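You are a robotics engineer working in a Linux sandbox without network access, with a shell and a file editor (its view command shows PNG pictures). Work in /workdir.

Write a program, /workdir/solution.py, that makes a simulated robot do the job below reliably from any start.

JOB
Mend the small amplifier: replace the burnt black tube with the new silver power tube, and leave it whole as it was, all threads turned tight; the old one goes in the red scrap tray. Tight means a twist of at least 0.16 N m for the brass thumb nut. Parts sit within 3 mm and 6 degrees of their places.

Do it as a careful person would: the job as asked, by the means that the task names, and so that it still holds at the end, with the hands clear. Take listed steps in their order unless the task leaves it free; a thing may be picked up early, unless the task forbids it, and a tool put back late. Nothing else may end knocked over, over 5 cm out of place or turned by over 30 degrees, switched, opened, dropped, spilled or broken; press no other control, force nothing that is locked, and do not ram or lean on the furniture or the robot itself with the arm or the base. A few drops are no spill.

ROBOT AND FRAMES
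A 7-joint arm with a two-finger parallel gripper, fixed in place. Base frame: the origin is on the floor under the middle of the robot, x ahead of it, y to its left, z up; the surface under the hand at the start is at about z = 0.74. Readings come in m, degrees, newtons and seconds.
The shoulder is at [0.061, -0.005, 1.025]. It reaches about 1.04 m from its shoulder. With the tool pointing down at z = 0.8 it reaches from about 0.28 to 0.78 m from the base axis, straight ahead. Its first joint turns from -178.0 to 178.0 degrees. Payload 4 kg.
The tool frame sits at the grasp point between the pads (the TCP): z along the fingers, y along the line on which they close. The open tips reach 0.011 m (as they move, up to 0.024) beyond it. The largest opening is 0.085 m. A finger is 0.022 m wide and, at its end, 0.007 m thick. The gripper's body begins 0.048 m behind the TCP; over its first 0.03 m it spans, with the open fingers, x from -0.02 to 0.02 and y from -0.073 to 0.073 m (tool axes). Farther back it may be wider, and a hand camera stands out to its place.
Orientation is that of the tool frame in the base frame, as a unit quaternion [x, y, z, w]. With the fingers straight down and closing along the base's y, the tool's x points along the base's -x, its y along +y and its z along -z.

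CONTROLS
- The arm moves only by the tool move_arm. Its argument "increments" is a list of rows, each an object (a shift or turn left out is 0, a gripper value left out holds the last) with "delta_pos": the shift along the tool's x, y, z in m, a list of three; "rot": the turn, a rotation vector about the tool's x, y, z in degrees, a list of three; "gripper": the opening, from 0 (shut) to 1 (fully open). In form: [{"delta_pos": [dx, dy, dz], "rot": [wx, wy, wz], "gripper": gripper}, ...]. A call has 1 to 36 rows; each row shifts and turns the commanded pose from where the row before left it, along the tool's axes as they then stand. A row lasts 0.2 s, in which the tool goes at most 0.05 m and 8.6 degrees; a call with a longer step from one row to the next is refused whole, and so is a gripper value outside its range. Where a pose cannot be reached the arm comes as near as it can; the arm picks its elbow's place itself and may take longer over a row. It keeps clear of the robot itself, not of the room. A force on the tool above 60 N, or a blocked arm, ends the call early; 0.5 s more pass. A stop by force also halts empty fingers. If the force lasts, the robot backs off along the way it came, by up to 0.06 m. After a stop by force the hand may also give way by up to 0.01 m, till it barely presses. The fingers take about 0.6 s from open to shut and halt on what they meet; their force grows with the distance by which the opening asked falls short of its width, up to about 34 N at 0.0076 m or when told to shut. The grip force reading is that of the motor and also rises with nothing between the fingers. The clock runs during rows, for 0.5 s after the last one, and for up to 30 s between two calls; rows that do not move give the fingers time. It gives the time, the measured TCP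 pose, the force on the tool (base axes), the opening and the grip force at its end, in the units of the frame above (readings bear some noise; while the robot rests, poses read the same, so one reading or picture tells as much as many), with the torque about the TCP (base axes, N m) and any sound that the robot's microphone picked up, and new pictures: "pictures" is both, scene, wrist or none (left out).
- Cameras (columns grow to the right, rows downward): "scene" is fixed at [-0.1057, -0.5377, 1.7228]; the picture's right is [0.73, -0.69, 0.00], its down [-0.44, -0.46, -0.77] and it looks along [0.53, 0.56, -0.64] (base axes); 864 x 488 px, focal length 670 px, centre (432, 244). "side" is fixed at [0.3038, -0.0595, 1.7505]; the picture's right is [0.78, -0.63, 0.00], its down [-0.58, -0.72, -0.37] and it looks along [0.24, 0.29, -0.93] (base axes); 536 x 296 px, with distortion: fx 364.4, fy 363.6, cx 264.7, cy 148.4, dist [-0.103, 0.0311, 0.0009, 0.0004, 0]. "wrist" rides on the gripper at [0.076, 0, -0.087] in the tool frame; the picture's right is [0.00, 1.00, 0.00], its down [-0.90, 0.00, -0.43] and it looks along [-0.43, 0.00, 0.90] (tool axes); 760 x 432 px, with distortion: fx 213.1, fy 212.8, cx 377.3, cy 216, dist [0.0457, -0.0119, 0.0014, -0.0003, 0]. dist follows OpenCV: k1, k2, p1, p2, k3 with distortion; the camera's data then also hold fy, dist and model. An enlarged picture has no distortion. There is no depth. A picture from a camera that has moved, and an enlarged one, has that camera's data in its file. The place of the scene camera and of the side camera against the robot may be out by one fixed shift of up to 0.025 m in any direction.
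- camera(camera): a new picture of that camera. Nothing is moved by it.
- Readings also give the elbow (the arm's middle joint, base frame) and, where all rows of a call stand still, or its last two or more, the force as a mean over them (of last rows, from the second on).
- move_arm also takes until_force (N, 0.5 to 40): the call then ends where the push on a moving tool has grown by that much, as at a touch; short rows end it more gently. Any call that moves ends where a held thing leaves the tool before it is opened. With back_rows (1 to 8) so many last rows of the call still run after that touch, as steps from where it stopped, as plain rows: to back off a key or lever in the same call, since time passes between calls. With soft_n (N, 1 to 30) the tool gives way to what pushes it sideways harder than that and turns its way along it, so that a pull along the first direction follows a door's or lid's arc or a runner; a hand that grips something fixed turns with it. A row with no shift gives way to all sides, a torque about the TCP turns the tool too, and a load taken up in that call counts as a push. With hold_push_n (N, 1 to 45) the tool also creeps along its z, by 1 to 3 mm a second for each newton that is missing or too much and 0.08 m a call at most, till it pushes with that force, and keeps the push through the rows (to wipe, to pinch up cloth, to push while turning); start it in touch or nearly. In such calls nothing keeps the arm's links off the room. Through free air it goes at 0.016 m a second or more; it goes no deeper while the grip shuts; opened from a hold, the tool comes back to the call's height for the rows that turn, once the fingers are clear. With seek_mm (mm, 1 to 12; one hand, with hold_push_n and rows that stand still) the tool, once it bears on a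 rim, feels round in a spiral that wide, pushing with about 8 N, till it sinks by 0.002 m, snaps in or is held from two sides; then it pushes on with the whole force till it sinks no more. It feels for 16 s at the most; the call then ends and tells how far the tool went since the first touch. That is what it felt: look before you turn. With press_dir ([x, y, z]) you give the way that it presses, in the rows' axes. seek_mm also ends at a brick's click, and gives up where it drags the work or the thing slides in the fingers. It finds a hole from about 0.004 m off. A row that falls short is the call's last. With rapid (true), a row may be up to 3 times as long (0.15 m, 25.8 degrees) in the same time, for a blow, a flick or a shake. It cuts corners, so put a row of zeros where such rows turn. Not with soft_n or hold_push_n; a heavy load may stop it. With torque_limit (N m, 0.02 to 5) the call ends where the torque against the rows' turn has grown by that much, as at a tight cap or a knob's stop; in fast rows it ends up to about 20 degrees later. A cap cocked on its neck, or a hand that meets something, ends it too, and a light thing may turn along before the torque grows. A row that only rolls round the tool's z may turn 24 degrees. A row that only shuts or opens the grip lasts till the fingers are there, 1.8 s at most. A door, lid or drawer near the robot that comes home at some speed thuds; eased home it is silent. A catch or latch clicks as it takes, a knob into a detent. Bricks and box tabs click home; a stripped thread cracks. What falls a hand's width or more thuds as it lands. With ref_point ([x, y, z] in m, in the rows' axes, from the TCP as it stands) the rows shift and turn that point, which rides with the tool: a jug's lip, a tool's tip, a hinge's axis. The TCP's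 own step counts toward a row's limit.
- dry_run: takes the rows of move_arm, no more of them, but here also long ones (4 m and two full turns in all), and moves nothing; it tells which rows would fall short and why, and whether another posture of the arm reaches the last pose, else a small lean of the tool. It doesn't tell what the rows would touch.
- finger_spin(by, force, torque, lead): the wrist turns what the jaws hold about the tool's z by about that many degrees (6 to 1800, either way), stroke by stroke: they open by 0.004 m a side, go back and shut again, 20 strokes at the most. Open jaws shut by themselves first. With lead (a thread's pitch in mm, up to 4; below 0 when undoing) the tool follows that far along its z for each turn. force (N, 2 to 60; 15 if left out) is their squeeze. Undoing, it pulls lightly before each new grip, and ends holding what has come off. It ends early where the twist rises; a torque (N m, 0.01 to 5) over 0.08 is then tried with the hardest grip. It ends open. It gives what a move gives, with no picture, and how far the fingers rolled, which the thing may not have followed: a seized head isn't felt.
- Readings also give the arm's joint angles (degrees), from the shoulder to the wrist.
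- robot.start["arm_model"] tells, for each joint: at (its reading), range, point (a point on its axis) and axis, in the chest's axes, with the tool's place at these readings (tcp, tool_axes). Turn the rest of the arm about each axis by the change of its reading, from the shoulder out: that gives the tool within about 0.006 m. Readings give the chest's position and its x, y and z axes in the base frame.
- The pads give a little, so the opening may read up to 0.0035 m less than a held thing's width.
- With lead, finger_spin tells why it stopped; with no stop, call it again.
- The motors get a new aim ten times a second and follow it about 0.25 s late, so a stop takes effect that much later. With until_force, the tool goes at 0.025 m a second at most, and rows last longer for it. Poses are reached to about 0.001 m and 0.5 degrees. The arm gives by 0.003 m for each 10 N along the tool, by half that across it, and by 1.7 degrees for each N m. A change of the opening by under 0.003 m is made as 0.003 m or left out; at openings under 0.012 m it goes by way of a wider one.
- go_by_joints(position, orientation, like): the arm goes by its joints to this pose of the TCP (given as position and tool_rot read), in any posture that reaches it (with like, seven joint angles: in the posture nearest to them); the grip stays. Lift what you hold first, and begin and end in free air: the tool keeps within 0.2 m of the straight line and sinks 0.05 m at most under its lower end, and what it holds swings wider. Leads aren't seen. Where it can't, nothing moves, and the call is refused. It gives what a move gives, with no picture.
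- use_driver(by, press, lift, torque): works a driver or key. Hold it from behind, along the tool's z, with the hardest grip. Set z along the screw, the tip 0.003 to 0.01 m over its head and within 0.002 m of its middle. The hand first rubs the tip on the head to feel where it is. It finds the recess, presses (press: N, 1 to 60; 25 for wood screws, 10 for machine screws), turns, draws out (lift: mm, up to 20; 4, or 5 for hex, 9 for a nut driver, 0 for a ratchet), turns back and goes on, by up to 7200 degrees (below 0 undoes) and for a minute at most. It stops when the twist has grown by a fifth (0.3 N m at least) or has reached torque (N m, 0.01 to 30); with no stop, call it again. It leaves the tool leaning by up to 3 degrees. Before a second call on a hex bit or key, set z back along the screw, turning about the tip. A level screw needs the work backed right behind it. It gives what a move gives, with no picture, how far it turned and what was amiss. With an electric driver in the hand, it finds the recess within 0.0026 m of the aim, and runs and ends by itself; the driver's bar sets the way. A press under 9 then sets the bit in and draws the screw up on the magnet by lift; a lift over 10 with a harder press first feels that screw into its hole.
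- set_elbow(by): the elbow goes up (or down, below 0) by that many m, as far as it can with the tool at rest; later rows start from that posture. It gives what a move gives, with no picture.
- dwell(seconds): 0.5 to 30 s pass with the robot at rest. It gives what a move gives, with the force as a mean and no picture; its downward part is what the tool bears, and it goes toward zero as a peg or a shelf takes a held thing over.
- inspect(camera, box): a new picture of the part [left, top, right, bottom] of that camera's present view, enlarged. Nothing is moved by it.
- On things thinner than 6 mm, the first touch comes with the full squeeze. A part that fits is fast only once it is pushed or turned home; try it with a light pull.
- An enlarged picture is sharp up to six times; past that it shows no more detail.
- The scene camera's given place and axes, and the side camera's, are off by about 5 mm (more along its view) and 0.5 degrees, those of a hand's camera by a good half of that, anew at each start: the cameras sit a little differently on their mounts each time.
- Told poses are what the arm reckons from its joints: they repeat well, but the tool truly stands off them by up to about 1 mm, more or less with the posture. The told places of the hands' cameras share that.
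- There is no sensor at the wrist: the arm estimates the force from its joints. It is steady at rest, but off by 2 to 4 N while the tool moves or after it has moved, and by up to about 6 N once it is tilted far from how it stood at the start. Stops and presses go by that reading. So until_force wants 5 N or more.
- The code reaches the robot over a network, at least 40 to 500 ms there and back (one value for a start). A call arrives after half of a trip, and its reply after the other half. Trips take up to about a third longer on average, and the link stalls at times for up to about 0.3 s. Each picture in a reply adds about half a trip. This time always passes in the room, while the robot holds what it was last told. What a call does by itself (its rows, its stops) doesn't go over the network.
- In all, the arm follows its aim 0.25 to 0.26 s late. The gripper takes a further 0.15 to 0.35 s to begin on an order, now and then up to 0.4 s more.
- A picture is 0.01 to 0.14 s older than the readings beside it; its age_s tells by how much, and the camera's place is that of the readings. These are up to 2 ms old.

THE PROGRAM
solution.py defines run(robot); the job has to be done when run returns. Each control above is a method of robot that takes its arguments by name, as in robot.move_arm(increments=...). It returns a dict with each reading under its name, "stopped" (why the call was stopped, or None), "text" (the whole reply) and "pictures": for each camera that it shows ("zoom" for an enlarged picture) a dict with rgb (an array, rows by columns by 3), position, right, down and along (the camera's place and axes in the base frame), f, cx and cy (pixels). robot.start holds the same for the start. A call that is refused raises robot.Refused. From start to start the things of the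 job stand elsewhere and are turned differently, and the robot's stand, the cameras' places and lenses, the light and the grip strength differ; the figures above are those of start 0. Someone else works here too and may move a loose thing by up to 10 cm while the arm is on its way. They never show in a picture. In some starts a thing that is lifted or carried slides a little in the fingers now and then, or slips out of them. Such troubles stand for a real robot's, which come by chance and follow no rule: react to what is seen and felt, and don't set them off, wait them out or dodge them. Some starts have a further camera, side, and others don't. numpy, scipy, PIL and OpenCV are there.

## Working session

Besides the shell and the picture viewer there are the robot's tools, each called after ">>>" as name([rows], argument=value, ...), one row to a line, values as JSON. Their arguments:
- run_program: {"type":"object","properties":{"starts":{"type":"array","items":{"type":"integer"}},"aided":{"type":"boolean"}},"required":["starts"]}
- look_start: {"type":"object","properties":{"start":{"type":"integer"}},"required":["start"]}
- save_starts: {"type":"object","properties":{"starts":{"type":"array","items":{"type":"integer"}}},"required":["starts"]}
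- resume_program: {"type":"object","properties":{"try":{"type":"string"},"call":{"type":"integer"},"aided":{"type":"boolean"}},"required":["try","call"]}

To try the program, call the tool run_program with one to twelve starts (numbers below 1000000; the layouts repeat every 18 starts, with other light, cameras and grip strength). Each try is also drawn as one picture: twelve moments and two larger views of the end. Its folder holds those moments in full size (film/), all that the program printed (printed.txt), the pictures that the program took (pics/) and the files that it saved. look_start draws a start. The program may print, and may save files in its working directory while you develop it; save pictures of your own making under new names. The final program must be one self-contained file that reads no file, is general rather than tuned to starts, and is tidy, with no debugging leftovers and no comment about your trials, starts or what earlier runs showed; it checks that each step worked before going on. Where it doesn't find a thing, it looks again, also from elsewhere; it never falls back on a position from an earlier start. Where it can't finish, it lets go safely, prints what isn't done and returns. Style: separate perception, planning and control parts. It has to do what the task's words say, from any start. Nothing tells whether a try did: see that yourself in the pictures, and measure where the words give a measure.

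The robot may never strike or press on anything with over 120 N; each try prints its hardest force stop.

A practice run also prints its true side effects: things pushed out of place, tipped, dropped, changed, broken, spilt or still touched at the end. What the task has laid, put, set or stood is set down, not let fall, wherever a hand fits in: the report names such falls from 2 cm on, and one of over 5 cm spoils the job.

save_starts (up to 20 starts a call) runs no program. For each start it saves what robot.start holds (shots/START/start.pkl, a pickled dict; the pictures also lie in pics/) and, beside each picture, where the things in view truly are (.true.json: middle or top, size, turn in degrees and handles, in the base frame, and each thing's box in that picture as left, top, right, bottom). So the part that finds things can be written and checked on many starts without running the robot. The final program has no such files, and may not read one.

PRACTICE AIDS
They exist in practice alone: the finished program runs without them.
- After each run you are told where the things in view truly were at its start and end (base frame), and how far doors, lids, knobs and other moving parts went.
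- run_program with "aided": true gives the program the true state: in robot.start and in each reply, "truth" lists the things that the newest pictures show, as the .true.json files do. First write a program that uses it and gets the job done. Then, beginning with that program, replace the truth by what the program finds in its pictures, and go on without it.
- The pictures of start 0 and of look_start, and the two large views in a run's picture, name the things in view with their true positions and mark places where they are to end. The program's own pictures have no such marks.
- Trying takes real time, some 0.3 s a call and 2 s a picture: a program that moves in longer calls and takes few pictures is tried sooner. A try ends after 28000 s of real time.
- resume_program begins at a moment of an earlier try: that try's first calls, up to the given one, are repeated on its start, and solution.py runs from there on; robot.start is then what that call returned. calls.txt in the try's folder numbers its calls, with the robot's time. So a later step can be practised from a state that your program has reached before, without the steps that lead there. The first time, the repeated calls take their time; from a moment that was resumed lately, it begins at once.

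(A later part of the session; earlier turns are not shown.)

```bash
cd /workdir && cat src/90_dev.py; cat build.py; cat tmp/lg.sh; cat tmp/ed.py; cat tmp/dv.py; cat tmp/ov.py tmp/ov2.py; ls runs | tail -15; nproc
```

```text
# ---------------- development only ----------------
import pickle, time, base64, zlib, traceback
np.set_printoptions(precision=1, suppress=True, linewidth=250)
DEV = dict(stop_after=99, state=None, truth=True)
#CONFIG
LOG = dict(events=[], calls=0, pics=0, job=None, truth=[], clock=0)
SHAPES = {s.name: s for s in (NUT, CAGE, KEEPER, TRAY, STAND, SOCKET, TUBE, STUD, LID)}

def _loc(p):
    L = LOG['job'].layout
    q = L.local(p) if L.amplifier is not None else p
    return q
def _fmt(p):
    q = _loc(p); return f"{q[:3, 3] * 1000} yaw {yaw_of(q):.1f} el {np.degrees(np.arcsin(np.clip(q[2, 0], -1, 1))):.1f}"

def _watch(truth):
    j = LOG['job']; seen = LOG.setdefault('seen', {}); tool = j.arm.pose
    for t in truth:
        if 'centre' not in t: continue
        c = np.array(t['centre']); inhand = spot(np.linalg.inv(tool), *c)
        if j.held and TN[j.held.shape.name] in t['name'] and np.linalg.norm(inhand) < 0.07 and ('cage' in t['name']) == (j.held.shape is CAGE) and ('keeper' in t['name']) == (j.held.shape is KEEPER):
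            last = LOG.get('inhand')
            if last and last[0] is j.held and np.linalg.norm(inhand - last[1]) > 0.0025:
                print('    !!SLIDE', t['name'], (inhand - last[1]) * 1000, 'now', inhand * 1000, 'tilt', t.get('tilt'), 'yaw', t['yaw']); LOG.setdefault('notes', []).append(f"slide {j.held.name}@{LOG['calls']}")
            LOG['inhand'] = (j.held, inhand); seen.pop(t['name'], None)
        else:
            old = seen.setdefault(t['name'], [])
            if old and len(old) >= (2 if 'nut' in t['name'] or 'silver' in t['name'] and LOG['step'] > 5 else 1) and min(np.linalg.norm(c - o) for o in old) > 0.015:
                print('    !!MOVED', t['name'], _loc(frame(c))[:3, 3] * 1000, 'was', [_loc(frame(o))[:3, 3] * 1000 for o in old]); LOG.setdefault('notes', []).append(f"moved {t['name'][-10:]}@{LOG['calls']}")
            old[:] = [o for o in old if np.linalg.norm(c - o) > 0.015] + [c]
    if not j.held: LOG['inhand'] = None

class Spy:
    def __init__(s, r): s.r = r; s.start = r.start; s.Refused = r.Refused
    def __getattr__(s, name):
        def call(**kw):
            LOG['calls'] += 1
            rep = getattr(s.r, name)(**kw)
            LOG['clock'] = rep.get('clock', LOG['clock'])
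            if 'truth' in rep and name in ('inspect', 'camera'): LOG['truth'] = rep['truth']; _watch(rep['truth'])
            if name in ('inspect', 'camera'):
                for d in rep['pictures'].values(): d['n'] = LOG['calls']
            else:
                p = pose_of(rep['position'], Rotation.from_quat(rep['tool_rot']).as_matrix()); q = _loc(p); h, l = stance_of(q)
                o = {k: v for k, v in kw.items() if k in ('until_force', 'torque', 'by')}
                print(f"  [{LOG['calls']}] {name[:9]} {len(kw.get('increments', []))} {o or ''} t={rep['clock']:.0f} p={q[:3, 3] * 1000} h={h:.1f} l={l:.1f} w={rep['gripper_width'] * 1000:.1f} F={np.array(rep['force'])} Tz={rep['wrist_torque'][2]} j={np.array(rep['joint angles']).astype(int)}",
                      ('STOP ' + str(rep['stopped'])[:110]) if rep['stopped'] else '', ('HEARD ' + str(rep['heard'])) if rep.get('heard') else '')
                for l in rep['text'].split('\n'):
                    if name != 'set_elbow' and ('short' in l or 'reach' in l or 'left' in l or 'slip' in l): print('      TEXT', l[:300])
                if name == 'finger_spin': print('      ', rep['text'].split('\n')[0][:300], [l[:200] for l in rep['text'].split('\n') if 'roll' in l])
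            return rep
        return call

_pinit = Picture.__init__
def _init(self, data, mount=np.eye(4), opening=None):
    _pinit(self, data, mount, opening); self.n = data.get('n', 0); self.mount = mount; self.opening = opening
Picture.__init__ = _init
TN = {'nut': 'nut', 'cage': 'cage', 'keeper bar': 'keeper', 'tube': 'tube', 'scrap tray': 'scrap tray', 'cage with its nuts': 'cage'}
def _truth(shape, pose):
    c = spot(pose, *np.mean(shape.bounds, axis=0)) if shape.bounds else spot(pose, 0, 0, 0.096 - NUT_TOP)
    T = [t for t in LOG['truth'] if shape.name in TN and TN[shape.name] in t['name'] and 'centre' in t and not (shape.name == 'tube' and 'cage' in t['name'])]
    if not T: return ''
    t = min(T, key=lambda t: np.linalg.norm(t['centre'] - c))
    return f" TRUE d={_loc(frame(c))[:3, 3] * 1000 - _loc(frame(t['centre']))[:3, 3] * 1000} yaw {t['yaw']} tilt {t.get('tilt')}"
def _wrap(name):
    f = globals()[name]
    def g(picture, shape, *a, **k):
        t0 = time.process_time(); pose, score = f(picture, shape, *a, **k)
        extra = f" moved {step_between(a[0], pose) * [1e3, 1e3, 1e3, 1, 1, 1]}" if name != 'find_around' else ''
        print(f"    <{picture.n}> {name} {shape.name} s={score:.2f} " + ('' if pose is None else _fmt(pose) + extra + _truth(shape, pose)) + f" cpu {time.process_time() - t0:.1f}")
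        LOG['events'].append(dict(f=name, n=picture.n, shape=shape.name, args=[x for x in a if not callable(x)], pose=pose, score=score, mount=picture.mount, opening=picture.opening,
                                  truth=LOG['truth'], amp=LOG['job'].layout.amplifier, tool=LOG['job'].arm.pose, step=LOG.get('step')))
        return pose, score
    globals()[name] = g
for _n in ('find_near', 'find_around', 'find_in_fingers'): _wrap(_n)
_cal = calibrate
def calibrate(s, a):
    m, A, miss = _cal(s, a); print('    calib', len(s), step_between(np.eye(4), m) * [1e3, 1e3, 1e3, 10, 10, 10], A[:3, 3] * 1000, round(yaw_of(A), 2), 'miss', round(miss * 1000, 2)); return m, A, miss
_gb = glass_brightness
def glass_brightness(p, t):
    b = _gb(p, t); print('    brightness', b); return b

def _state(j):
    T = j.layout.things
    return dict(mount=j.camera.mount, amp=j.layout.amplifier, things=[(t.name, t.pose) for t in T], mounted=[T.index(t) for t in j.mounted], aim=j.arm.aim,
                plain={k: v for k, v in vars(j).items() if k in ('burnt_side', 'grip')}, held=T.index(j.held) if j.held else None)
def _restore(j, s):
    T = j.layout.things; j.camera.mount, j.layout.amplifier = s['mount'], s['amp']; vars(j).update(s['plain']); j.arm.aim = s['aim']
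    for t, (n, p) in zip(T, s['things']): t.name, t.pose = n, p
    j.mounted = {T[i] for i in s['mounted']}; j.held = None if s['held'] is None else T[s['held']]

def run(robot):
    spy = Spy(robot); first = 0; st = DEV['state'] and pickle.loads(zlib.decompress(base64.b64decode(DEV['state'])))
    if st:
        spy.start = dict(st['start']); spy.start.update(robot.dwell(seconds=0.5)); spy.start['pictures'] = {'wrist': robot.camera(camera='wrist')['pictures']['wrist']}
        LOG['calls'] = st['calls'] + 2; first = st['index']
    job = LOG['job'] = Job(spy); states = []; summary = []
    if st: _restore(job, st)
    keep = {k: spy.start[k] for k in ('arm_model', 'chest position', 'chest axes')}
    try:
        for index, (title, step) in list(enumerate(job.steps()))[first:]:
            if index > DEV['stop_after']: break
            print(f"== {index} {title} (after call {LOG['calls']})"); LOG['step'] = index
            states.append(dict(_state(job), index=index, calls=LOG['calls'], start=keep))
            def counted(step=step):
                try: step()
                except Trouble as t: summary.append(f"{index}:{str(t)[:70]}"); raise
            if not job.attempt(title, counted): summary.append('GAVE UP'); break
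        else: summary.append('FINISHED')
        states.append(dict(_state(job), index=index, calls=LOG['calls'], start=keep))
    except Exception:
        traceback.print_exc(file=__import__('sys').stdout); summary.append('CRASH')
    finally:
        pickle.dump(dict(events=LOG['events'], states=states), open('log.pkl', 'wb'))
    print('\n' * 40 + ' ' * 3000); print('SUMMARY', summary, LOG.get('notes', ''), 't', LOG['clock'], 'calls', LOG['calls'], 'burnt', job.burnt_side)
import sys,glob,pickle,zlib,base64
src=''.join(open(f).read() for f in sorted(glob.glob('/workdir/src/[0-7]*.py')))
if len(sys.argv)>1:
    dev=open('/workdir/src/90_dev.py').read(); cfg=''
    for a in sys.argv[2:]:
        k,v=a.split('=',1)
        if k=='resume':
            run,i=v.split(':'); st=[s for s in pickle.load(open(glob.glob(f'/workdir/runs/{run}/**/log.pkl',recursive=True)[0],'rb'))['states'] if s['index']==int(i)][0]
            cfg+=f"DEV['state']={base64.b64encode(zlib.compress(pickle.dumps(st)))!r}\n"; print('resume call',st['calls'])
        elif k=='extra': dev+=open(v).read()
        else: cfg+=f"DEV['{k}']={v}\n"
    src+=dev.replace('#CONFIG',cfg)
compile(src,'solution.py','exec'); open('/workdir/solution.py','w').write(src); print(len(src.split('\n')),'lines')
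#!/bin/bash
# lg.sh RUN START FROM TO [width]
awk -v a="$3" -v b="$4" '/^== /{k=$2} k>=a && k<=b' /workdir/runs/$1_start$2/printed.txt | grep -v '^ *$' | sed -E 's/ +/ /g; s/\[ /[/g; s/move_arm/mv/; s/ cpu [0-9.]+//; s/ yaw -?[0-9.]+ tilt/ tilt/; s/find_//' | sed -E "s/STOP stopped in row ([0-9]+).*/STOP\1/; s/.until_force.: //" | grep -v "as far as the arm can: row 1$" | cut -c1-${5:-230}
def sub(f,a,b,n=1):
    f='/workdir/src/'+f; s=open(f).read(); assert s.count(a)>=1,(f,a); assert n==0 or s.count(a)==1,('many',f,a); open(f,'w').write(s.replace(a,b))
import json,glob,sys,time,pickle
import numpy as np, cv2
np.set_printoptions(precision=2,suppress=True,linewidth=220)
for f in sorted(glob.glob('/workdir/src/[0-7]*.py')): exec(compile(open(f).read(),f,'exec'))
def data(path):
    c=json.load(open(path[:-4]+'.json')); c['rgb']=cv2.imread(path)[:,:,::-1].copy(); return c
def draw(pic,items,label='',crop=None,mask=True):
    im=pic.image.astype(np.uint8)[:,:,::-1].copy()
    im=(255*(im/255.)**0.7).astype(np.uint8)
    if mask:
        cs,_=cv2.findContours(pic.clear,cv2.RETR_LIST,cv2.CHAIN_APPROX_NONE); cv2.drawContours(im,cs,-1,(255,0,0),1)
    K=2; im=cv2.resize(im,None,fx=K,fy=K,interpolation=cv2.INTER_CUBIC); allp=[]
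    for k,(sh,pose) in enumerate(items):
        px,_=pic.trace(pic.outline(sh,pose),pose); allp.append(px)
        for p in px: cv2.circle(im,tuple(int(v) for v in np.rint((p+.5)*K-.5)),2,[(0,255,0),(255,0,255),(0,255,255)][k%3],-1)
    if crop:
        p=np.vstack(allp)*K; c=(p.min(0)+p.max(0))/2; r=np.ptp(p,axis=0).max()*.5*crop+10
        M=np.array([[240/r,0,240-c[0]*240/r],[0,240/r,240-c[1]*240/r]]); im=cv2.warpAffine(im,M,(480,480),flags=cv2.INTER_AREA)
    for i,l in enumerate(label.split('\n')): cv2.putText(im,l,(4,16+18*i),0,0.55,(0,0,0),3); cv2.putText(im,l,(4,16+18*i),0,0.55,(0,255,255),1)
    return im
def sheet(ims,cols,w,out='/workdir/tmp/a.png'):
    ims=[cv2.resize(i,(w,int(i.shape[0]*w/i.shape[1])),interpolation=cv2.INTER_AREA) for i in ims]
    H=max(i.shape[0] for i in ims); ims=[np.pad(i,((0,H-i.shape[0]),(0,0),(0,0))) for i in ims]
    while len(ims)%cols: ims.append(np.zeros_like(ims[0]))
    cv2.imwrite(out,np.vstack([np.hstack(ims[j:j+cols]) for j in range(0,len(ims),cols)]))
SH={s.name:s for s in (NUT,CAGE,KEEPER,TRAY,STAND,SOCKET,TUBE,STUD,LID)}
def runlog(run):
    d=f'/workdir/runs/{run}'; L=pickle.load(open(glob.glob(d+'/**/log.pkl',recursive=True)[0],'rb'))
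    pics=sorted(f for f in glob.glob(d+'/pics/*.png') if not f.split('/')[-1].startswith('000'))
    ns=[int(l.split()[0]) for l in open(d+'/calls.txt') if l.split() and l.split()[0].isdigit() and l.split()[-1] in('inspect','camera')]
    L['pic']=dict(zip(ns[-len(pics):],pics)); return L
def evpic(L,e): return Picture(data(L['pic'][e['n']]),e['mount'],e['opening'])
def evdraw(L,e,crop=1.6,extra=()):
    return draw(evpic(L,e),[(SH[e['shape']],e['pose'])]+list(extra),f"{e['n']} {e['shape']} {e['score']:.2f}",crop)
# ov.py COLS W CROP run:n,n ... | run:shape
exec(open('/workdir/tmp/dv.py').read())
ims=[]
for a in sys.argv[4:]:
    run,sel=a.split(':'); L=runlog(run)
    for e in L['events']:
        if e['pose'] is not None and (str(e['n']) in sel.split(',') or e['shape']==sel): ims.append(evdraw(L,e,float(sys.argv[3])))
sheet(ims,int(sys.argv[1]),int(sys.argv[2]))
# full picture overlays: fit (green) and prior (magenta)
exec(open('/workdir/tmp/dv.py').read())
ims=[]
for a in sys.argv[3:]:
    run,sel=a.split(':'); L=runlog(run)
    for e in L['events']:
        if e['pose'] is not None and (str(e['n']) in sel.split(',') or e['shape']==sel):
            ims.append(evdraw(L,e,None,[(SH[e['shape']],e['args'][0])] if e['f']!='find_around' else []))
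sheet(ims,int(sys.argv[1]),int(sys.argv[2]))
010_start1
010_start6
010_start9
011_start1
011_start2
011_start26
011_start28
011_start29
011_start3
011_start30
011_start31
011_start32
011_start4
011_start5
011_start7
2
```

```bash
cd /workdir && for s in 2 26; do echo "#### $s"; bash tmp/lg.sh 011 $s 8 9 | sed -E 's/ Tz=[-0-9.]+ j=\[[^]]*\]//' ; done
```

```text
#### 2
== 8 put the black tube in the scrap tray (after call 157)
 [158] mv 35 t=357 p=[0.4 -39.6 184.3] h=90.3 l=-55.0 w=41.3 F=[2.1 1.7 1.9] 
 [159] mv 1 t=358 p=[-0.1 -38.6 177.6] h=90.0 l=-55.0 w=41.3 F=[1. 2.2 1.4] 
 [160] mv 1 t=359 p=[-0.2 -38.9 176.5] h=90.0 l=-54.9 w=41.3 F=[1.3 1.6 1.8] 
 [161] mv 14 {9} t=362 p=[-0.6 -39.5 109.7] h=90.0 l=-55.0 w=41.3 F=[1.3 1.5 1.8] 
 [162] mv 1 t=363 p=[-0.5 -39.5 110. ] h=89.8 l=-54.9 w=41.3 F=[1.2 1.4 1.8] 
 [163] mv 1 t=364 p=[-0.3 -39.6 110.1] h=89.8 l=-54.9 w=29.1 F=[2.1 1.3 2. ] 
 [164] mv 12 {35} t=367 p=[-0.1 -39.1 133.4] h=90.0 l=-54.9 w=29.1 F=[1.2 2.5 0.1] HEARD pop
 <165> in_fingers tube s=0.83 [-0.4 -24.2 86.8] yaw -100.5 el 86.5 moved [-0.6 0.4 -1.4 0. -3.4 0.4] TRUE d=[-0.1 0.3 -0.7] tilt 0
 [166] mv 19 t=373 p=[-18.2 -206.4 112.7] h=108.5 l=30.2 w=29.1 F=[-0.5 1. -0.4] 
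 <167> near scrap tray s=0.99 [-12.8 -225.4 30. ] yaw 108.9 el 0.0 moved [-3.2 0.4 0. 0. 0. 0. ] TRUE d=[-0.1 -0.1 -0.9] tilt 1
 <168> in_fingers tube s=0.80 [-4.2 -249.7 93.9] yaw 108.7 el 8.3 moved [-0.3 -0.1 0. -0. 0. -0.2] TRUE d=[0.2 -0.8 0.3] tilt 85
 [169] set_elbow 0 {'by': 0.3} t=376 p=[-17.8 -206.7 113. ] h=108.5 l=30.1 w=29.1 F=[0. 0.9 -1.3] 
 [170] mv 4 t=378 p=[-17.8 -210.3 72.6] h=108.4 l=30.9 w=29.1 F=[-0.2 1.1 -1.5] 
 <171> in_fingers tube s=0.75 [-4.1 -253.3 54.5] yaw 108.7 el 7.6 moved [0.6 0.1 0. -0. 0. 0. ] TRUE d=[-0.8 -0.4 0.4] tilt 86
 [172] mv 1 t=379 p=[-17.6 -210.1 70.4] h=108.9 l=30.5 w=29.1 F=[-0.3 0.2 -1.5] 
 [173] mv 6 {8} t=381 p=[-16.6 -209.3 43.7] h=108.9 l=30.5 w=29.1 F=[-0.9 0.9 -1.5] 
 [174] mv 7 {5.5} t=383 p=[-16.2 -210. 36.7] h=108.9 l=31.0 w=29.1 F=[-0.5 -0.4 1. ] STOP7
 [175] mv 1 t=385 p=[-16.2 -210.1 36.8] h=108.8 l=30.5 w=33.6 F=[-0.7 -0.4 -0.1] 
== 9 fit the silver tube (after call 175)
fit the silver tube: the hand has no room around the silver tube
 [176] dwell 0 t=387 p=[-16.2 -210.1 36.8] h=108.8 l=30.5 w=33.6 F=[-0.7 -0.3 -0.1] 
fit the silver tube: the hand has no room around the silver tube
 [177] dwell 0 t=389 p=[-16.2 -210.1 36.8] h=108.8 l=30.5 w=33.6 F=[-0.7 -0.3 -0.1] 
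fit the silver tube: the hand has no room around the silver tube
 [178] dwell 0 t=391 p=[-16.2 -210.1 36.8] h=108.8 l=30.5 w=33.6 F=[-0.7 -0.4 -0.1] 
fit the silver tube: the hand has no room around the silver tube
 [179] dwell 0 t=393 p=[-16.2 -210.1 36.8] h=108.8 l=30.5 w=33.6 F=[-0.7 -0.3 -0.1] 
SUMMARY ['9:the hand has no room around the silver tube', '9:the hand has no room around the silver tube', '9:the hand has no room around the silver tube', '9:the hand has no room around the silver tube', 'GAVE UP'] ['moved power 
#### 26
== 8 put the black tube in the scrap tray (after call 158)
 [159] mv 35 t=359 p=[0. -39.2 184.2] h=90.0 l=-55.0 w=41.6 F=[-1.6 -1.3 0.5] 
 [160] mv 1 t=359 p=[0. -38.9 177.9] h=89.9 l=-54.9 w=41.6 F=[-0.9 -1.7 0.5] 
 [161] mv 1 t=360 p=[-0.1 -38.9 176.4] h=89.9 l=-54.9 w=41.6 F=[-1.4 -1.4 1.1] 
 [162] mv 14 {9} t=364 p=[-0.8 -39.1 109.5] h=90.0 l=-55.0 w=41.6 F=[-0.8 -1.6 1.5] 
 [163] mv 1 t=364 p=[-0.6 -39.2 109.9] h=90.0 l=-54.8 w=41.6 F=[-0.8 -1.5 1.5] 
 [164] mv 1 t=366 p=[-0.5 -39.4 109.3] h=89.9 l=-55.1 w=29.2 F=[-0.5 -1.1 0.8] 
 [165] mv 12 {35} t=369 p=[0. -38.9 132.7] h=90.0 l=-55.1 w=29.2 F=[0. -1.2 -1.3] HEARD pop
 <166> in_fingers tube s=0.71 [0.6 -25.5 87.3] yaw -127.8 el 89.7 moved [0.5 -0.8 0. -0. -0. 0.4] TRUE d=[0.2 -0.2 -1.7] tilt 0
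 [167] mv 18 t=375 p=[60.2 -192.2 114.3] h=89.8 l=26.9 w=29.2 F=[-0.5 0. -0.2] 
 <168> near scrap tray s=1.11 [60.6 -209.4 30. ] yaw 90.1 el 0.0 moved [-3.3 -0.2 0. 0. 0. 0. ] TRUE d=[1.1 0.9 -1.5] tilt 0
 <169> in_fingers tube s=0.73 [60.6 -236. 94.6] yaw 89.9 el 8.3 moved [-0.8 0.3 -0. 0. -0. -0.3] TRUE d=[1.1 -2.5 0.3] tilt 82
 [170] mv 4 t=378 p=[59.9 -195. 73.9] h=89.8 l=27.6 w=29.2 F=[-0.3 -0.6 -0.8] 
 <171> in_fingers tube s=0.76 [60.6 -239. 54.7] yaw 89.9 el 7.6 moved [0.1 -0.4 0. 0. -0. -0. ] TRUE d=[1.2 -2.4 0.1] tilt 83
 [172] mv 1 t=380 p=[59.5 -195.4 71.4] h=90.3 l=26.8 w=29.2 F=[-1.4 -0.7 -3. ] 
 [173] mv 6 {8} t=382 p=[59.8 -194.8 44.6] h=90.3 l=26.9 w=29.2 F=[-1.4 -1.1 -0.9] 
 [174] mv 7 {5.5} t=384 p=[60.3 -195. 40.3] h=90.3 l=26.9 w=29.2 F=[-0.2 0.3 1.2] STOP5
 [175] mv 1 t=385 p=[59.8 -194.8 40.3] h=90.3 l=26.9 w=33.6 F=[0.3 -0.9 -1. ] 
== 9 fit the silver tube (after call 175)
fit the silver tube: the hand has no room around the silver tube
 [176] dwell 0 t=387 p=[59.9 -194.8 40.4] h=90.3 l=26.9 w=33.6 F=[0.3 -0.9 -1.1] 
fit the silver tube: the hand has no room around the silver tube
 [177] dwell 0 t=389 p=[59.8 -194.8 40.4] h=90.3 l=26.9 w=33.6 F=[0.3 -0.9 -1.1] 
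fit the silver tube: the hand has no room around the silver tube
 [178] dwell 0 t=390 p=[59.9 -194.8 40.4] h=90.3 l=26.9 w=33.6 F=[0.1 -1. -1.1] 
fit the silver tube: the hand has no room around the silver tube
 [179] dwell 0 t=392 p=[59.9 -194.8 40.4] h=90.3 l=26.9 w=33.6 F=[0.2 -0.9 -1.1] 
SUMMARY ['9:the hand has no room around the silver tube', '9:the hand has no room around the silver tube', '9:the hand has no room around the silver tube', '9:the hand has no room around the silver tube', 'GAVE UP'] ['slide right 
```

```bash
cd /workdir && for s in 5 32; do echo "#### $s"; bash tmp/lg.sh 011 $s 9 9 | sed -E 's/ Tz=[-0-9.]+ j=\[[^]]*\]//' | head -60; done
```

```text
#### 5
== 9 fit the silver tube (after call 174)
 [175] mv 17 t=432 p=[-112.4 -58.5 69.6] h=-176.5 l=-0.1 w=44.7 F=[0.3 -2.4 1.1] 
 <176> near tube s=1.10 [-139.3 -54.4 16. ] yaw 2.3 el 0.0 moved [-0.9 4.5 0. 0. 0. -0.8] TRUE d=[0.3 0.7 -1.7] tilt 92
 [177] mv 1 t=433 p=[-113.8 -53.2 62.2] h=-177.9 l=-0.1 w=44.7 F=[0.8 -0.8 1. ] 
 [178] mv 1 t=434 p=[-113.3 -53.2 60.5] h=-177.9 l=-0.1 w=44.7 F=[-0.3 -0.5 0.8] 
 [179] mv 7 {9} t=437 p=[-113.1 -53.7 29.1] h=-177.9 l=-0.1 w=44.7 F=[-1. -1.7 -0.2] 
 [180] mv 1 t=438 p=[-113. -53.6 28.3] h=-177.9 l=0.0 w=44.7 F=[-0.6 -1.3 -0.3] 
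 [181] mv 1 t=439 p=[-113. -53.6 28.4] h=-177.9 l=0.0 w=28.5 F=[-0.5 -1.3 0. ] 
 [182] mv 2 {18} t=440 p=[-113.5 -53. 38.7] h=-177.9 l=0.0 w=28.5 F=[0.2 -0.7 -1.4] 
 <183> in_fingers tube s=0.88 [-138.8 -54. 26.4] yaw 2.3 el 0.0 moved [1. -0.1 0. 0. 0. 0.2] TRUE d=[0.9 -0.3 -1.3] tilt 92
 [184] mv 18 t=447 p=[-129.5 -115.2 48.5] h=89.9 l=0.1 w=28.5 F=[1.2 -1.1 -0.6] 
 <185> in_fingers tube s=0.92 [-129. -89.2 36.9] yaw -90.2 el -1.7 moved [-0.7 0.6 0.8 -0. 1.8 -0.3] TRUE d=[0.7 -1. -0.7] tilt 91
 [186] mv 1 t=449 p=[-130.8 -116.7 45.5] h=89.9 l=1.9 w=28.5 F=[1.1 -1.3 -0.2] 
 [187] mv 3 {8} t=451 p=[-130.9 -115.7 34.4] h=89.9 l=1.9 w=28.5 F=[0.4 -2. -0.4] 
 [188] mv 7 {5.5} t=453 p=[-130.6 -115.5 28.8] h=89.9 l=1.9 w=28.5 F=[1.5 -2.4 0.9] STOP5
 [189] mv 1 t=454 p=[-130.5 -115.5 28.8] h=89.9 l=1.9 w=42.8 F=[1.9 -2.4 0.1] 
 [190] mv 34 t=462 p=[-129.9 -135.4 69.1] h=-89.9 l=35.0 w=46.0 F=[1.9 -1.8 -0.6] 
 [191] set_elbow 0 {'by': 0.3} t=464 p=[-129.3 -135.9 69.2] h=-89.8 l=35.0 w=46.0 F=[0.8 -2.1 -0.2] 
 <192> near tube s=1.05 [-125.8 -87.4 16. ] yaw -90.3 el 0.0 moved [-2.6 4.2 0. 0. 0. -0.3] TRUE d=[1. 2.2 -1.7] tilt 92
 [193] mv 1 t=466 p=[-126.8 -132.4 62.8] h=-90.4 l=34.9 w=46.0 F=[1.7 -0.6 -0.7] 
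 [194] mv 1 t=467 p=[-126.7 -132.4 60.7] h=-90.5 l=35.0 w=46.0 F=[1.3 -1.5 -0.4] 
 [195] mv 7 {9} t=470 p=[-126.3 -132.5 29. ] h=-90.5 l=34.8 w=45.5 F=[0.9 -1.1 -1.1] 
 [196] mv 1 t=471 p=[-126.1 -132.6 29.5] h=-90.4 l=34.8 w=46.0 F=[1.3 -1.2 -1.1] 
 [197] mv 1 t=472 p=[-126.1 -132.5 29.3] h=-90.4 l=34.8 w=29.3 F=[1.4 -1.2 -1. ] 
 [198] mv 2 {18} t=474 p=[-126.1 -132.6 39.5] h=-90.4 l=34.8 w=29.3 F=[1.7 -0.9 -1.4] 
 <199> in_fingers tube s=1.10 [-124.7 -87.1 26. ] yaw -90.3 el 0.0 moved [-0.3 1.1 0. 0. 0. 0.1] TRUE d=[1.4 1.7 -0.7] tilt 92
 [200] mv 19 t=480 p=[-60.7 -84.5 146. ] h=167.2 l=-0.0 w=29.3 F=[1. -2.8 -0.6] 
 [201] mv 18 t=484 p=[1. -40.4 219.5] h=90.2 l=-55.7 w=29.3 F=[1.8 0. -0.2] 
 <202> in_fingers tube s=1.01 [1.4 -26.7 175.6] yaw -87.9 el 88.3 moved [1.5 -1.7 0.2 0. -1.2 -0. ] TRUE d=[0.1 0.5 -0.6] tilt 1
 [203] mv 1 t=487 p=[-0.6 -38.1 218.6] h=90.2 l=-53.8 w=29.3 F=[1.7 0. 0.7] 
 [204] mv 10 {8} t=490 p=[-1.2 -38.1 168.5] h=90.3 l=-53.9 w=29.3 F=[2.3 0. -0.8] 
 <205> in_fingers tube s=0.85 [-0.2 -25.8 124.2] yaw 128.1 el 89.9 moved [-0. -0.5 -0. -0. -0. 0. ] TRUE d=[0.5 0.2 -1. ] tilt 3
 [206] mv 1 t=492 p=[0.1 -38.3 168.5] h=89.6 l=-53.9 w=29.3 F=[3.1 0.3 -0.3] 
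 [207] mv 8 {8} t=495 p=[-0.3 -38.6 128.6] h=89.6 l=-53.9 w=29.3 F=[-0.2 1.2 0.4] 
 <208> in_fingers tube s=0.88 [0.7 -26.3 84.8] yaw 168.3 el 89.8 moved [0.5 0.2 0. 0. -0. 0.1] TRUE d=[0.6 0.4 -1.4] tilt 3
 [209] mv 1 t=498 p=[-0.9 -38.2 126.5] h=90.1 l=-54.1 w=29.3 F=[0.3 0.7 0.6] 
 [210] mv 1 t=499 p=[-0.9 -38.3 124.4] h=90.1 l=-54.1 w=29.3 F=[0.1 0. 0.8] 
 [211] mv 1 t=500 p=[-0.7 -38.1 123.1] h=90.2 l=-54.1 w=29.3 F=[0. 0.4 0.8] 
 [212] mv 6 {6} t=502 p=[-0.1 -38.3 119. ] h=89.8 l=-53.9 w=29.3 F=[0.3 0.7 2.2] 
 <213> in_fingers tube s=0.88 [0.6 -26. 74.8] yaw 143.1 el 89.8 moved [-0.4 0.1 0. -0. -0. 0.1] TRUE d=[0.6 0.7 -0.4] tilt 3
 [214] mv 3 t=505 p=[-0.9 -38.5 126.8] h=89.8 l=-54.0 w=29.3 F=[0.8 0. -1.1] 
 <215> in_fingers tube s=0.93 [0.1 -26.2 82.4] yaw 170.3 el 89.9 moved [-0.2 -0.3 0. -0. 0. -0. ] TRUE d=[0.1 0.5 -0.8] tilt 3
 [216] mv 1 t=507 p=[-0.9 -38.5 126.5] h=89.8 l=-54.0 w=29.3 F=[0.8 0. -1.2] 
 [217] mv 1 t=508 p=[-0.6 -38.6 125. ] h=89.8 l=-54.0 w=29.3 F=[-0.2 0.2 -1.4] 
 [218] mv 1 t=509 p=[-0.5 -38.6 123.6] h=89.8 l=-54.0 w=29.3 F=[-0.6 0.2 -1.2] 
 [219] mv 1 t=510 p=[-1.6 -38.2 121.7] h=89.9 l=-53.9 w=29.3 F=[0. 0.4 -1.9] 
 [220] mv 1 t=511 p=[-0.9 -38.2 126.2] h=90.4 l=-53.9 w=29.3 F=[-0.2 0.4 -2.5] 
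 [221] mv 1 t=512 p=[-1.1 -38.7 124.9] h=89.8 l=-54.0 w=29.3 F=[-0.5 0.2 -1.6] 
 [222] mv 1 t=513 p=[-0.3 -37.6 123.7] h=89.8 l=-54.0 w=29.3 F=[-0.8 0.2 -0.9] 
 [223] mv 1 t=514 p=[-1. -38.5 122.5] h=89.8 l=-54.0 w=29.3 F=[-0.9 0.5 -0.9] 
 [224] mv 6 {6} t=516 p=[-0.7 -38.6 118.8] h=89.9 l=-54.0 w=29.3 F=[-1.6 -0.7 4. ] 
 <225> in_fingers tube s=0.94 [0. -26.2 74.6] yaw -174.0 el 89.9 moved [0.2 0.3 0. -0. 0. -0. ] TRUE d=[-0. 0.5 -0.6] tilt 3
 [226] mv 3 t=520 p=[-0.8 -38.6 125.9] h=89.8 l=-54.0 w=29.3 F=[0.4 -0.8 -0.6] 
 <227> in_fingers tube s=1.01 [-0.2 -24.1 81. ] yaw -86.5 el 86.7 moved [-0.7 0.1 -2.2 0. -3.3 -0.3] TRUE d=[0.6 0.2 -1.3] tilt 3
 [228] mv 1 t=522 p=[-1.3 -37.4 128.3] h=90.3 l=-51.0 w=29.3 F=[1.4 -0.7 -0.8] 
 [229] mv 1 t=523 p=[-0.5 -36.4 125.9] h=90.3 l=-50.6 w=29.3 F=[1.1 -0.5 -1.1] 
 [230] mv 1 t=524 p=[-0.7 -36.3 124.8] h=90.3 l=-50.6 w=29.3 F=[0.8 -0.4 -0.6] 
 [231] mv 6 {6} t=526 p=[-0.3 -36.1 119.4] h=90.0 l=-50.6 w=29.3 F=[1.7 -0.1 1. ] 
 <232> in_fingers tube s=0.96 [0.4 -24.2 74. ] yaw 165.8 el 89.8 moved [0.3 0.1 0. -0. 0. 0.1] TRUE d=[0.3 1. -1.2] tilt 6
 [233] mv 22 {27} t=532 p=[-0.5 -36.5 119.5] h=90.2 l=-50.7 w=29.3 F=[0.4 0.3 1.3] STOP16
#### 32
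== 9 fit the silver tube (after call 179)
 [180] mv 16 t=484 p=[-164.5 -161.3 68.9] h=122.5 l=35.0 w=45.2 F=[2. -0.3 1. ] 
 [181] set_elbow 0 {'by': 0.3} t=488 p=[-164.1 -161.1 69.1] h=122.6 l=34.9 w=45.2 F=[0.2 0.2 0.1] 
 <182> near tube s=1.24 [-140.9 -199.8 16. ] yaw 125.0 el 0.0 moved [-0.1 0.9 0. 0. 0. 2.4] TRUE d=[0.6 0.4 -1.7] tilt 92
 [183] mv 1 t=490 p=[-167.4 -163.3 63.1] h=125.2 l=35.1 w=45.2 F=[1.8 -0.4 0.4] 
 [184] mv 1 t=491 p=[-166.7 -162.8 60.9] h=125.1 l=35.1 w=45.2 F=[0.8 0.6 1.8] 
 [185] mv 7 {9} t=494 p=[-166.9 -163.1 29.3] h=125.1 l=35.1 w=45.2 F=[2. -1.1 1.5] 
 [186] mv 1 t=495 p=[-167. -162.8 29.2] h=125.1 l=35.1 w=45.2 F=[1.8 -0.1 1.4] 
 [187] mv 1 t=497 p=[-167. -162.5 29.2] h=125.2 l=34.9 w=28.1 F=[1.6 0.7 1.3] 
 [188] mv 2 {18} t=498 p=[-167. -162.5 39.3] h=125.2 l=34.9 w=28.1 F=[1.2 0. -0.6] 
 <189> in_fingers tube s=1.29 [-140.9 -199.5 26. ] yaw 125.3 el 0.1 moved [0. 0. 0. -0. -0. 0.1] TRUE d=[0.5 0.6 -1.6] tilt 92
 [190] mv 19 t=506 p=[-1.5 -39.3 219. ] h=79.7 l=-54.8 w=28.1 F=[0.1 -1.9 0.3] 
 [191] set_elbow 0 {'by': 0.3} t=508 p=[-1.7 -38.7 218.5] h=79.9 l=-54.7 w=28.1 F=[0.1 -1.3 0.3] 
 !!SLIDE silver power tube [-2.3 -0.9 -2.3] now [4.1 -0. 16.4] tilt 2 yaw -130.0
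 <192> in_fingers tube s=0.82 [0.7 -25.9 173.5] yaw 26.6 el 89.6 moved [0.4 -0.2 0. 0. 0. -0.3] TRUE d=[0.6 2.1 -2.7] tilt 2
 [193] mv 1 t=512 p=[-3.4 -39.7 219.3] h=79.8 l=-55.2 w=28.1 F=[0.3 -2.9 -1. ] 
 [194] mv 10 {8} t=515 p=[-2.6 -39.3 169. ] h=79.9 l=-55.1 w=28.1 F=[-0.2 -1.8 0.9] 
 <195> in_fingers tube s=0.78 [-0. -26.3 125.4] yaw -109.9 el 89.8 moved [1.4 0. 0. -0. 0. 0.1] TRUE d=[1.1 1.5 -0.7] tilt 1
 [196] mv 1 t=517 p=[-2.4 -39.1 168.1] h=79.9 l=-55.1 w=28.1 F=[-1.6 -2. 0.9] 
 [197] mv 8 {8} t=520 p=[-2.2 -38.6 127.3] h=79.9 l=-55.2 w=28.1 F=[0.1 -1.2 1.7] 
 <198> in_fingers tube s=0.85 [0.4 -24.3 83.2] yaw -91.6 el 84.8 moved [-0.6 0.1 -1.1 0. -4.9 -0.7] TRUE d=[0.7 0.2 -2.1] tilt 1
 [199] mv 1 t=523 p=[-2.4 -36.9 127.2] h=79.8 l=-49.6 w=28.1 F=[0.8 -1.8 -0.7] 
 [200] mv 1 t=524 p=[-2.2 -36.4 126. ] h=79.9 l=-49.8 w=28.1 F=[0.3 -2.5 -0.1] 
 [201] mv 1 t=525 p=[-2.8 -35.9 123.6] h=80.4 l=-49.8 w=28.1 F=[0. -1.6 -0.1] 
 [202] mv 6 {6} t=528 p=[-2.6 -35.7 120. ] h=80.4 l=-49.8 w=28.1 F=[0. -0.4 2.8] 
 !!SLIDE silver power tube [-24.4 8. 45.1] now [-20.6 8.3 61.7] tilt 0 yaw -135.0
 !!SLIDE silver power tube [24.9 -8.6 -44.7] now [4.3 -0.3 17. ] tilt 7 yaw -130.0
 <203> in_fingers tube s=0.82 [-0.3 -25.7 74.5] yaw 127.7 el 89.6 moved [-0.2 0.2 0. -0. -0. 0.2] TRUE d=[-0. 0.2 -1.7] tilt 7
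 [204] mv 3 t=531 p=[-2.7 -36.1 128. ] h=80.4 l=-49.8 w=28.1 F=[0.5 -1.9 -3.1] 
 !!SLIDE silver power tube [-19. 8.7 50.1] now [-14.7 8.4 67.2] tilt 0 yaw -135.0
 !!SLIDE silver power tube [19.3 -8.1 -50.5] now [4.6 0.3 16.7] tilt 7 yaw -130.0
 <205> in_fingers tube s=0.89 [-0.6 -26. 81.8] yaw 98.9 el 89.7 moved [-0.7 0.2 0. 0. -0. -0.2] TRUE d=[0.5 0.6 -2.4] tilt 7
 [206] mv 1 t=534 p=[-1.4 -35.7 127.5] h=79.8 l=-50.2 w=28.1 F=[0.1 -0.9 -0.9] 
 [207] mv 1 t=536 p=[-2.2 -36.8 126.7] h=79.8 l=-50.2 w=28.1 F=[0.1 -0.3 -0.4] 
 [208] mv 1 t=537 p=[-2.4 -36.1 125.1] h=79.8 l=-50.0 w=28.1 F=[0.6 -1.5 1.1] 
 [209] mv 1 t=538 p=[-2.4 -36.1 123.8] h=79.8 l=-50.0 w=28.1 F=[1.4 -0.7 1.2] 
 [210] mv 1 t=539 p=[-1.6 -36.5 128.1] h=80.3 l=-50.0 w=28.1 F=[-0.7 -1.1 -1. ] 
 [211] mv 1 t=540 p=[-2. -36.1 127. ] h=80.3 l=-50.1 w=28.1 F=[-0.4 -0.6 0.2] 
 [212] mv 1 t=542 p=[-2.2 -36.2 125.5] h=80.3 l=-50.1 w=28.1 F=[-0.5 -1.2 -0.2] 
 [213] mv 6 {6} t=544 p=[-1.9 -36.2 120. ] h=80.3 l=-50.1 w=28.1 F=[0.5 -0.1 2.2] 
 !!SLIDE silver power tube [-25. 8.9 45.4] now [-20.4 9.2 62.1] tilt 0 yaw -135.0
 !!SLIDE silver power tube [24.6 -8.7 -44.8] now [4.2 0.5 17.2] tilt 6 yaw -130.0
 <214> in_fingers tube s=0.76 [0.3 -25.8 74.3] yaw -146.5 el 89.9 moved [0.5 -0. 0. 0. 0. -0.1] TRUE d=[0.7 -0.1 -1.8] tilt 6
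 [215] mv 3 t=547 p=[-2.7 -36.2 128.1] h=80.3 l=-50.1 w=28.1 F=[-0.5 -0.3 -0.9] 
 !!SLIDE silver power tube [-18.5 8. 50.2] now [-14.3 8.5 67.4] tilt 0 yaw -135.0
 !!SLIDE silver power tube [18.2 -8.2 -51.3] now [4. 0.3 16.2] tilt 6 yaw -130.0
 <216> in_fingers tube s=0.81 [-0.4 -25.9 82.9] yaw -170.9 el 89.6 moved [0.5 -0.2 0. 0. -0. 0.4] TRUE d=[0.6 0.5 -2.2] tilt 6
 [217] mv 1 t=551 p=[-1.7 -35.2 127.6] h=79.8 l=-49.8 w=28.1 F=[-0.6 -1. -1.6] 
 [218] mv 1 t=552 p=[-1.9 -34.6 125.3] h=79.8 l=-50.0 w=28.1 F=[0.7 -0.1 0.2] 
 [219] mv 1 t=553 p=[-1.9 -35.1 124.4] h=79.8 l=-50.0 w=28.1 F=[1.1 -1.2 0. ] 
 [220] mv 6 {6} t=555 p=[-1.3 -34.8 120. ] h=79.8 l=-50.0 w=28.1 F=[1.3 -0.8 2.7] 
 !!SLIDE silver power tube [-23.4 9.7 44.7] now [-19.5 10. 60.9] tilt 0 yaw -135.0
 !!SLIDE silver power tube [24.1 -9.6 -44.1] now [4.6 0.3 16.8] tilt 7 yaw -131.0
 <221> in_fingers tube s=0.82 [0.6 -24.5 74. ] yaw -13.5 el 89.8 moved [-0.8 0.3 -0. 0. -0. -0.3] TRUE d=[0.4 0.5 -2.2] tilt 7
 [222] mv 22 {27} t=562 p=[-1.9 -35.4 119.9] h=80.1 l=-50.3 w=28.1 F=[1.1 -1.8 4.3] STOP21
 !!SLIDE silver power tube [-24.4 8.9 44.7] now [-19.8 9.3 61.4] tilt 0 yaw -135.0
 !!SLIDE silver power tube [24. -9.4 -44.3] now [4.2 -0.1 17.2] tilt 6 yaw -130.0
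 <223> in_fingers tube s=0.77 [0.4 -24.9 73.9] yaw -139.6 el 89.7 moved [-0. -0.2 0. -0. -0. 0.2] TRUE d=[-0. 0. -2.3] tilt 6
fit the silver tube: the silver tube did not go home
 [224] dwell 0 t=566 p=[-1.8 -35.3 119.9] h=80.1 l=-50.3 w=28.1 F=[1.2 -1.7 4.3] 
```

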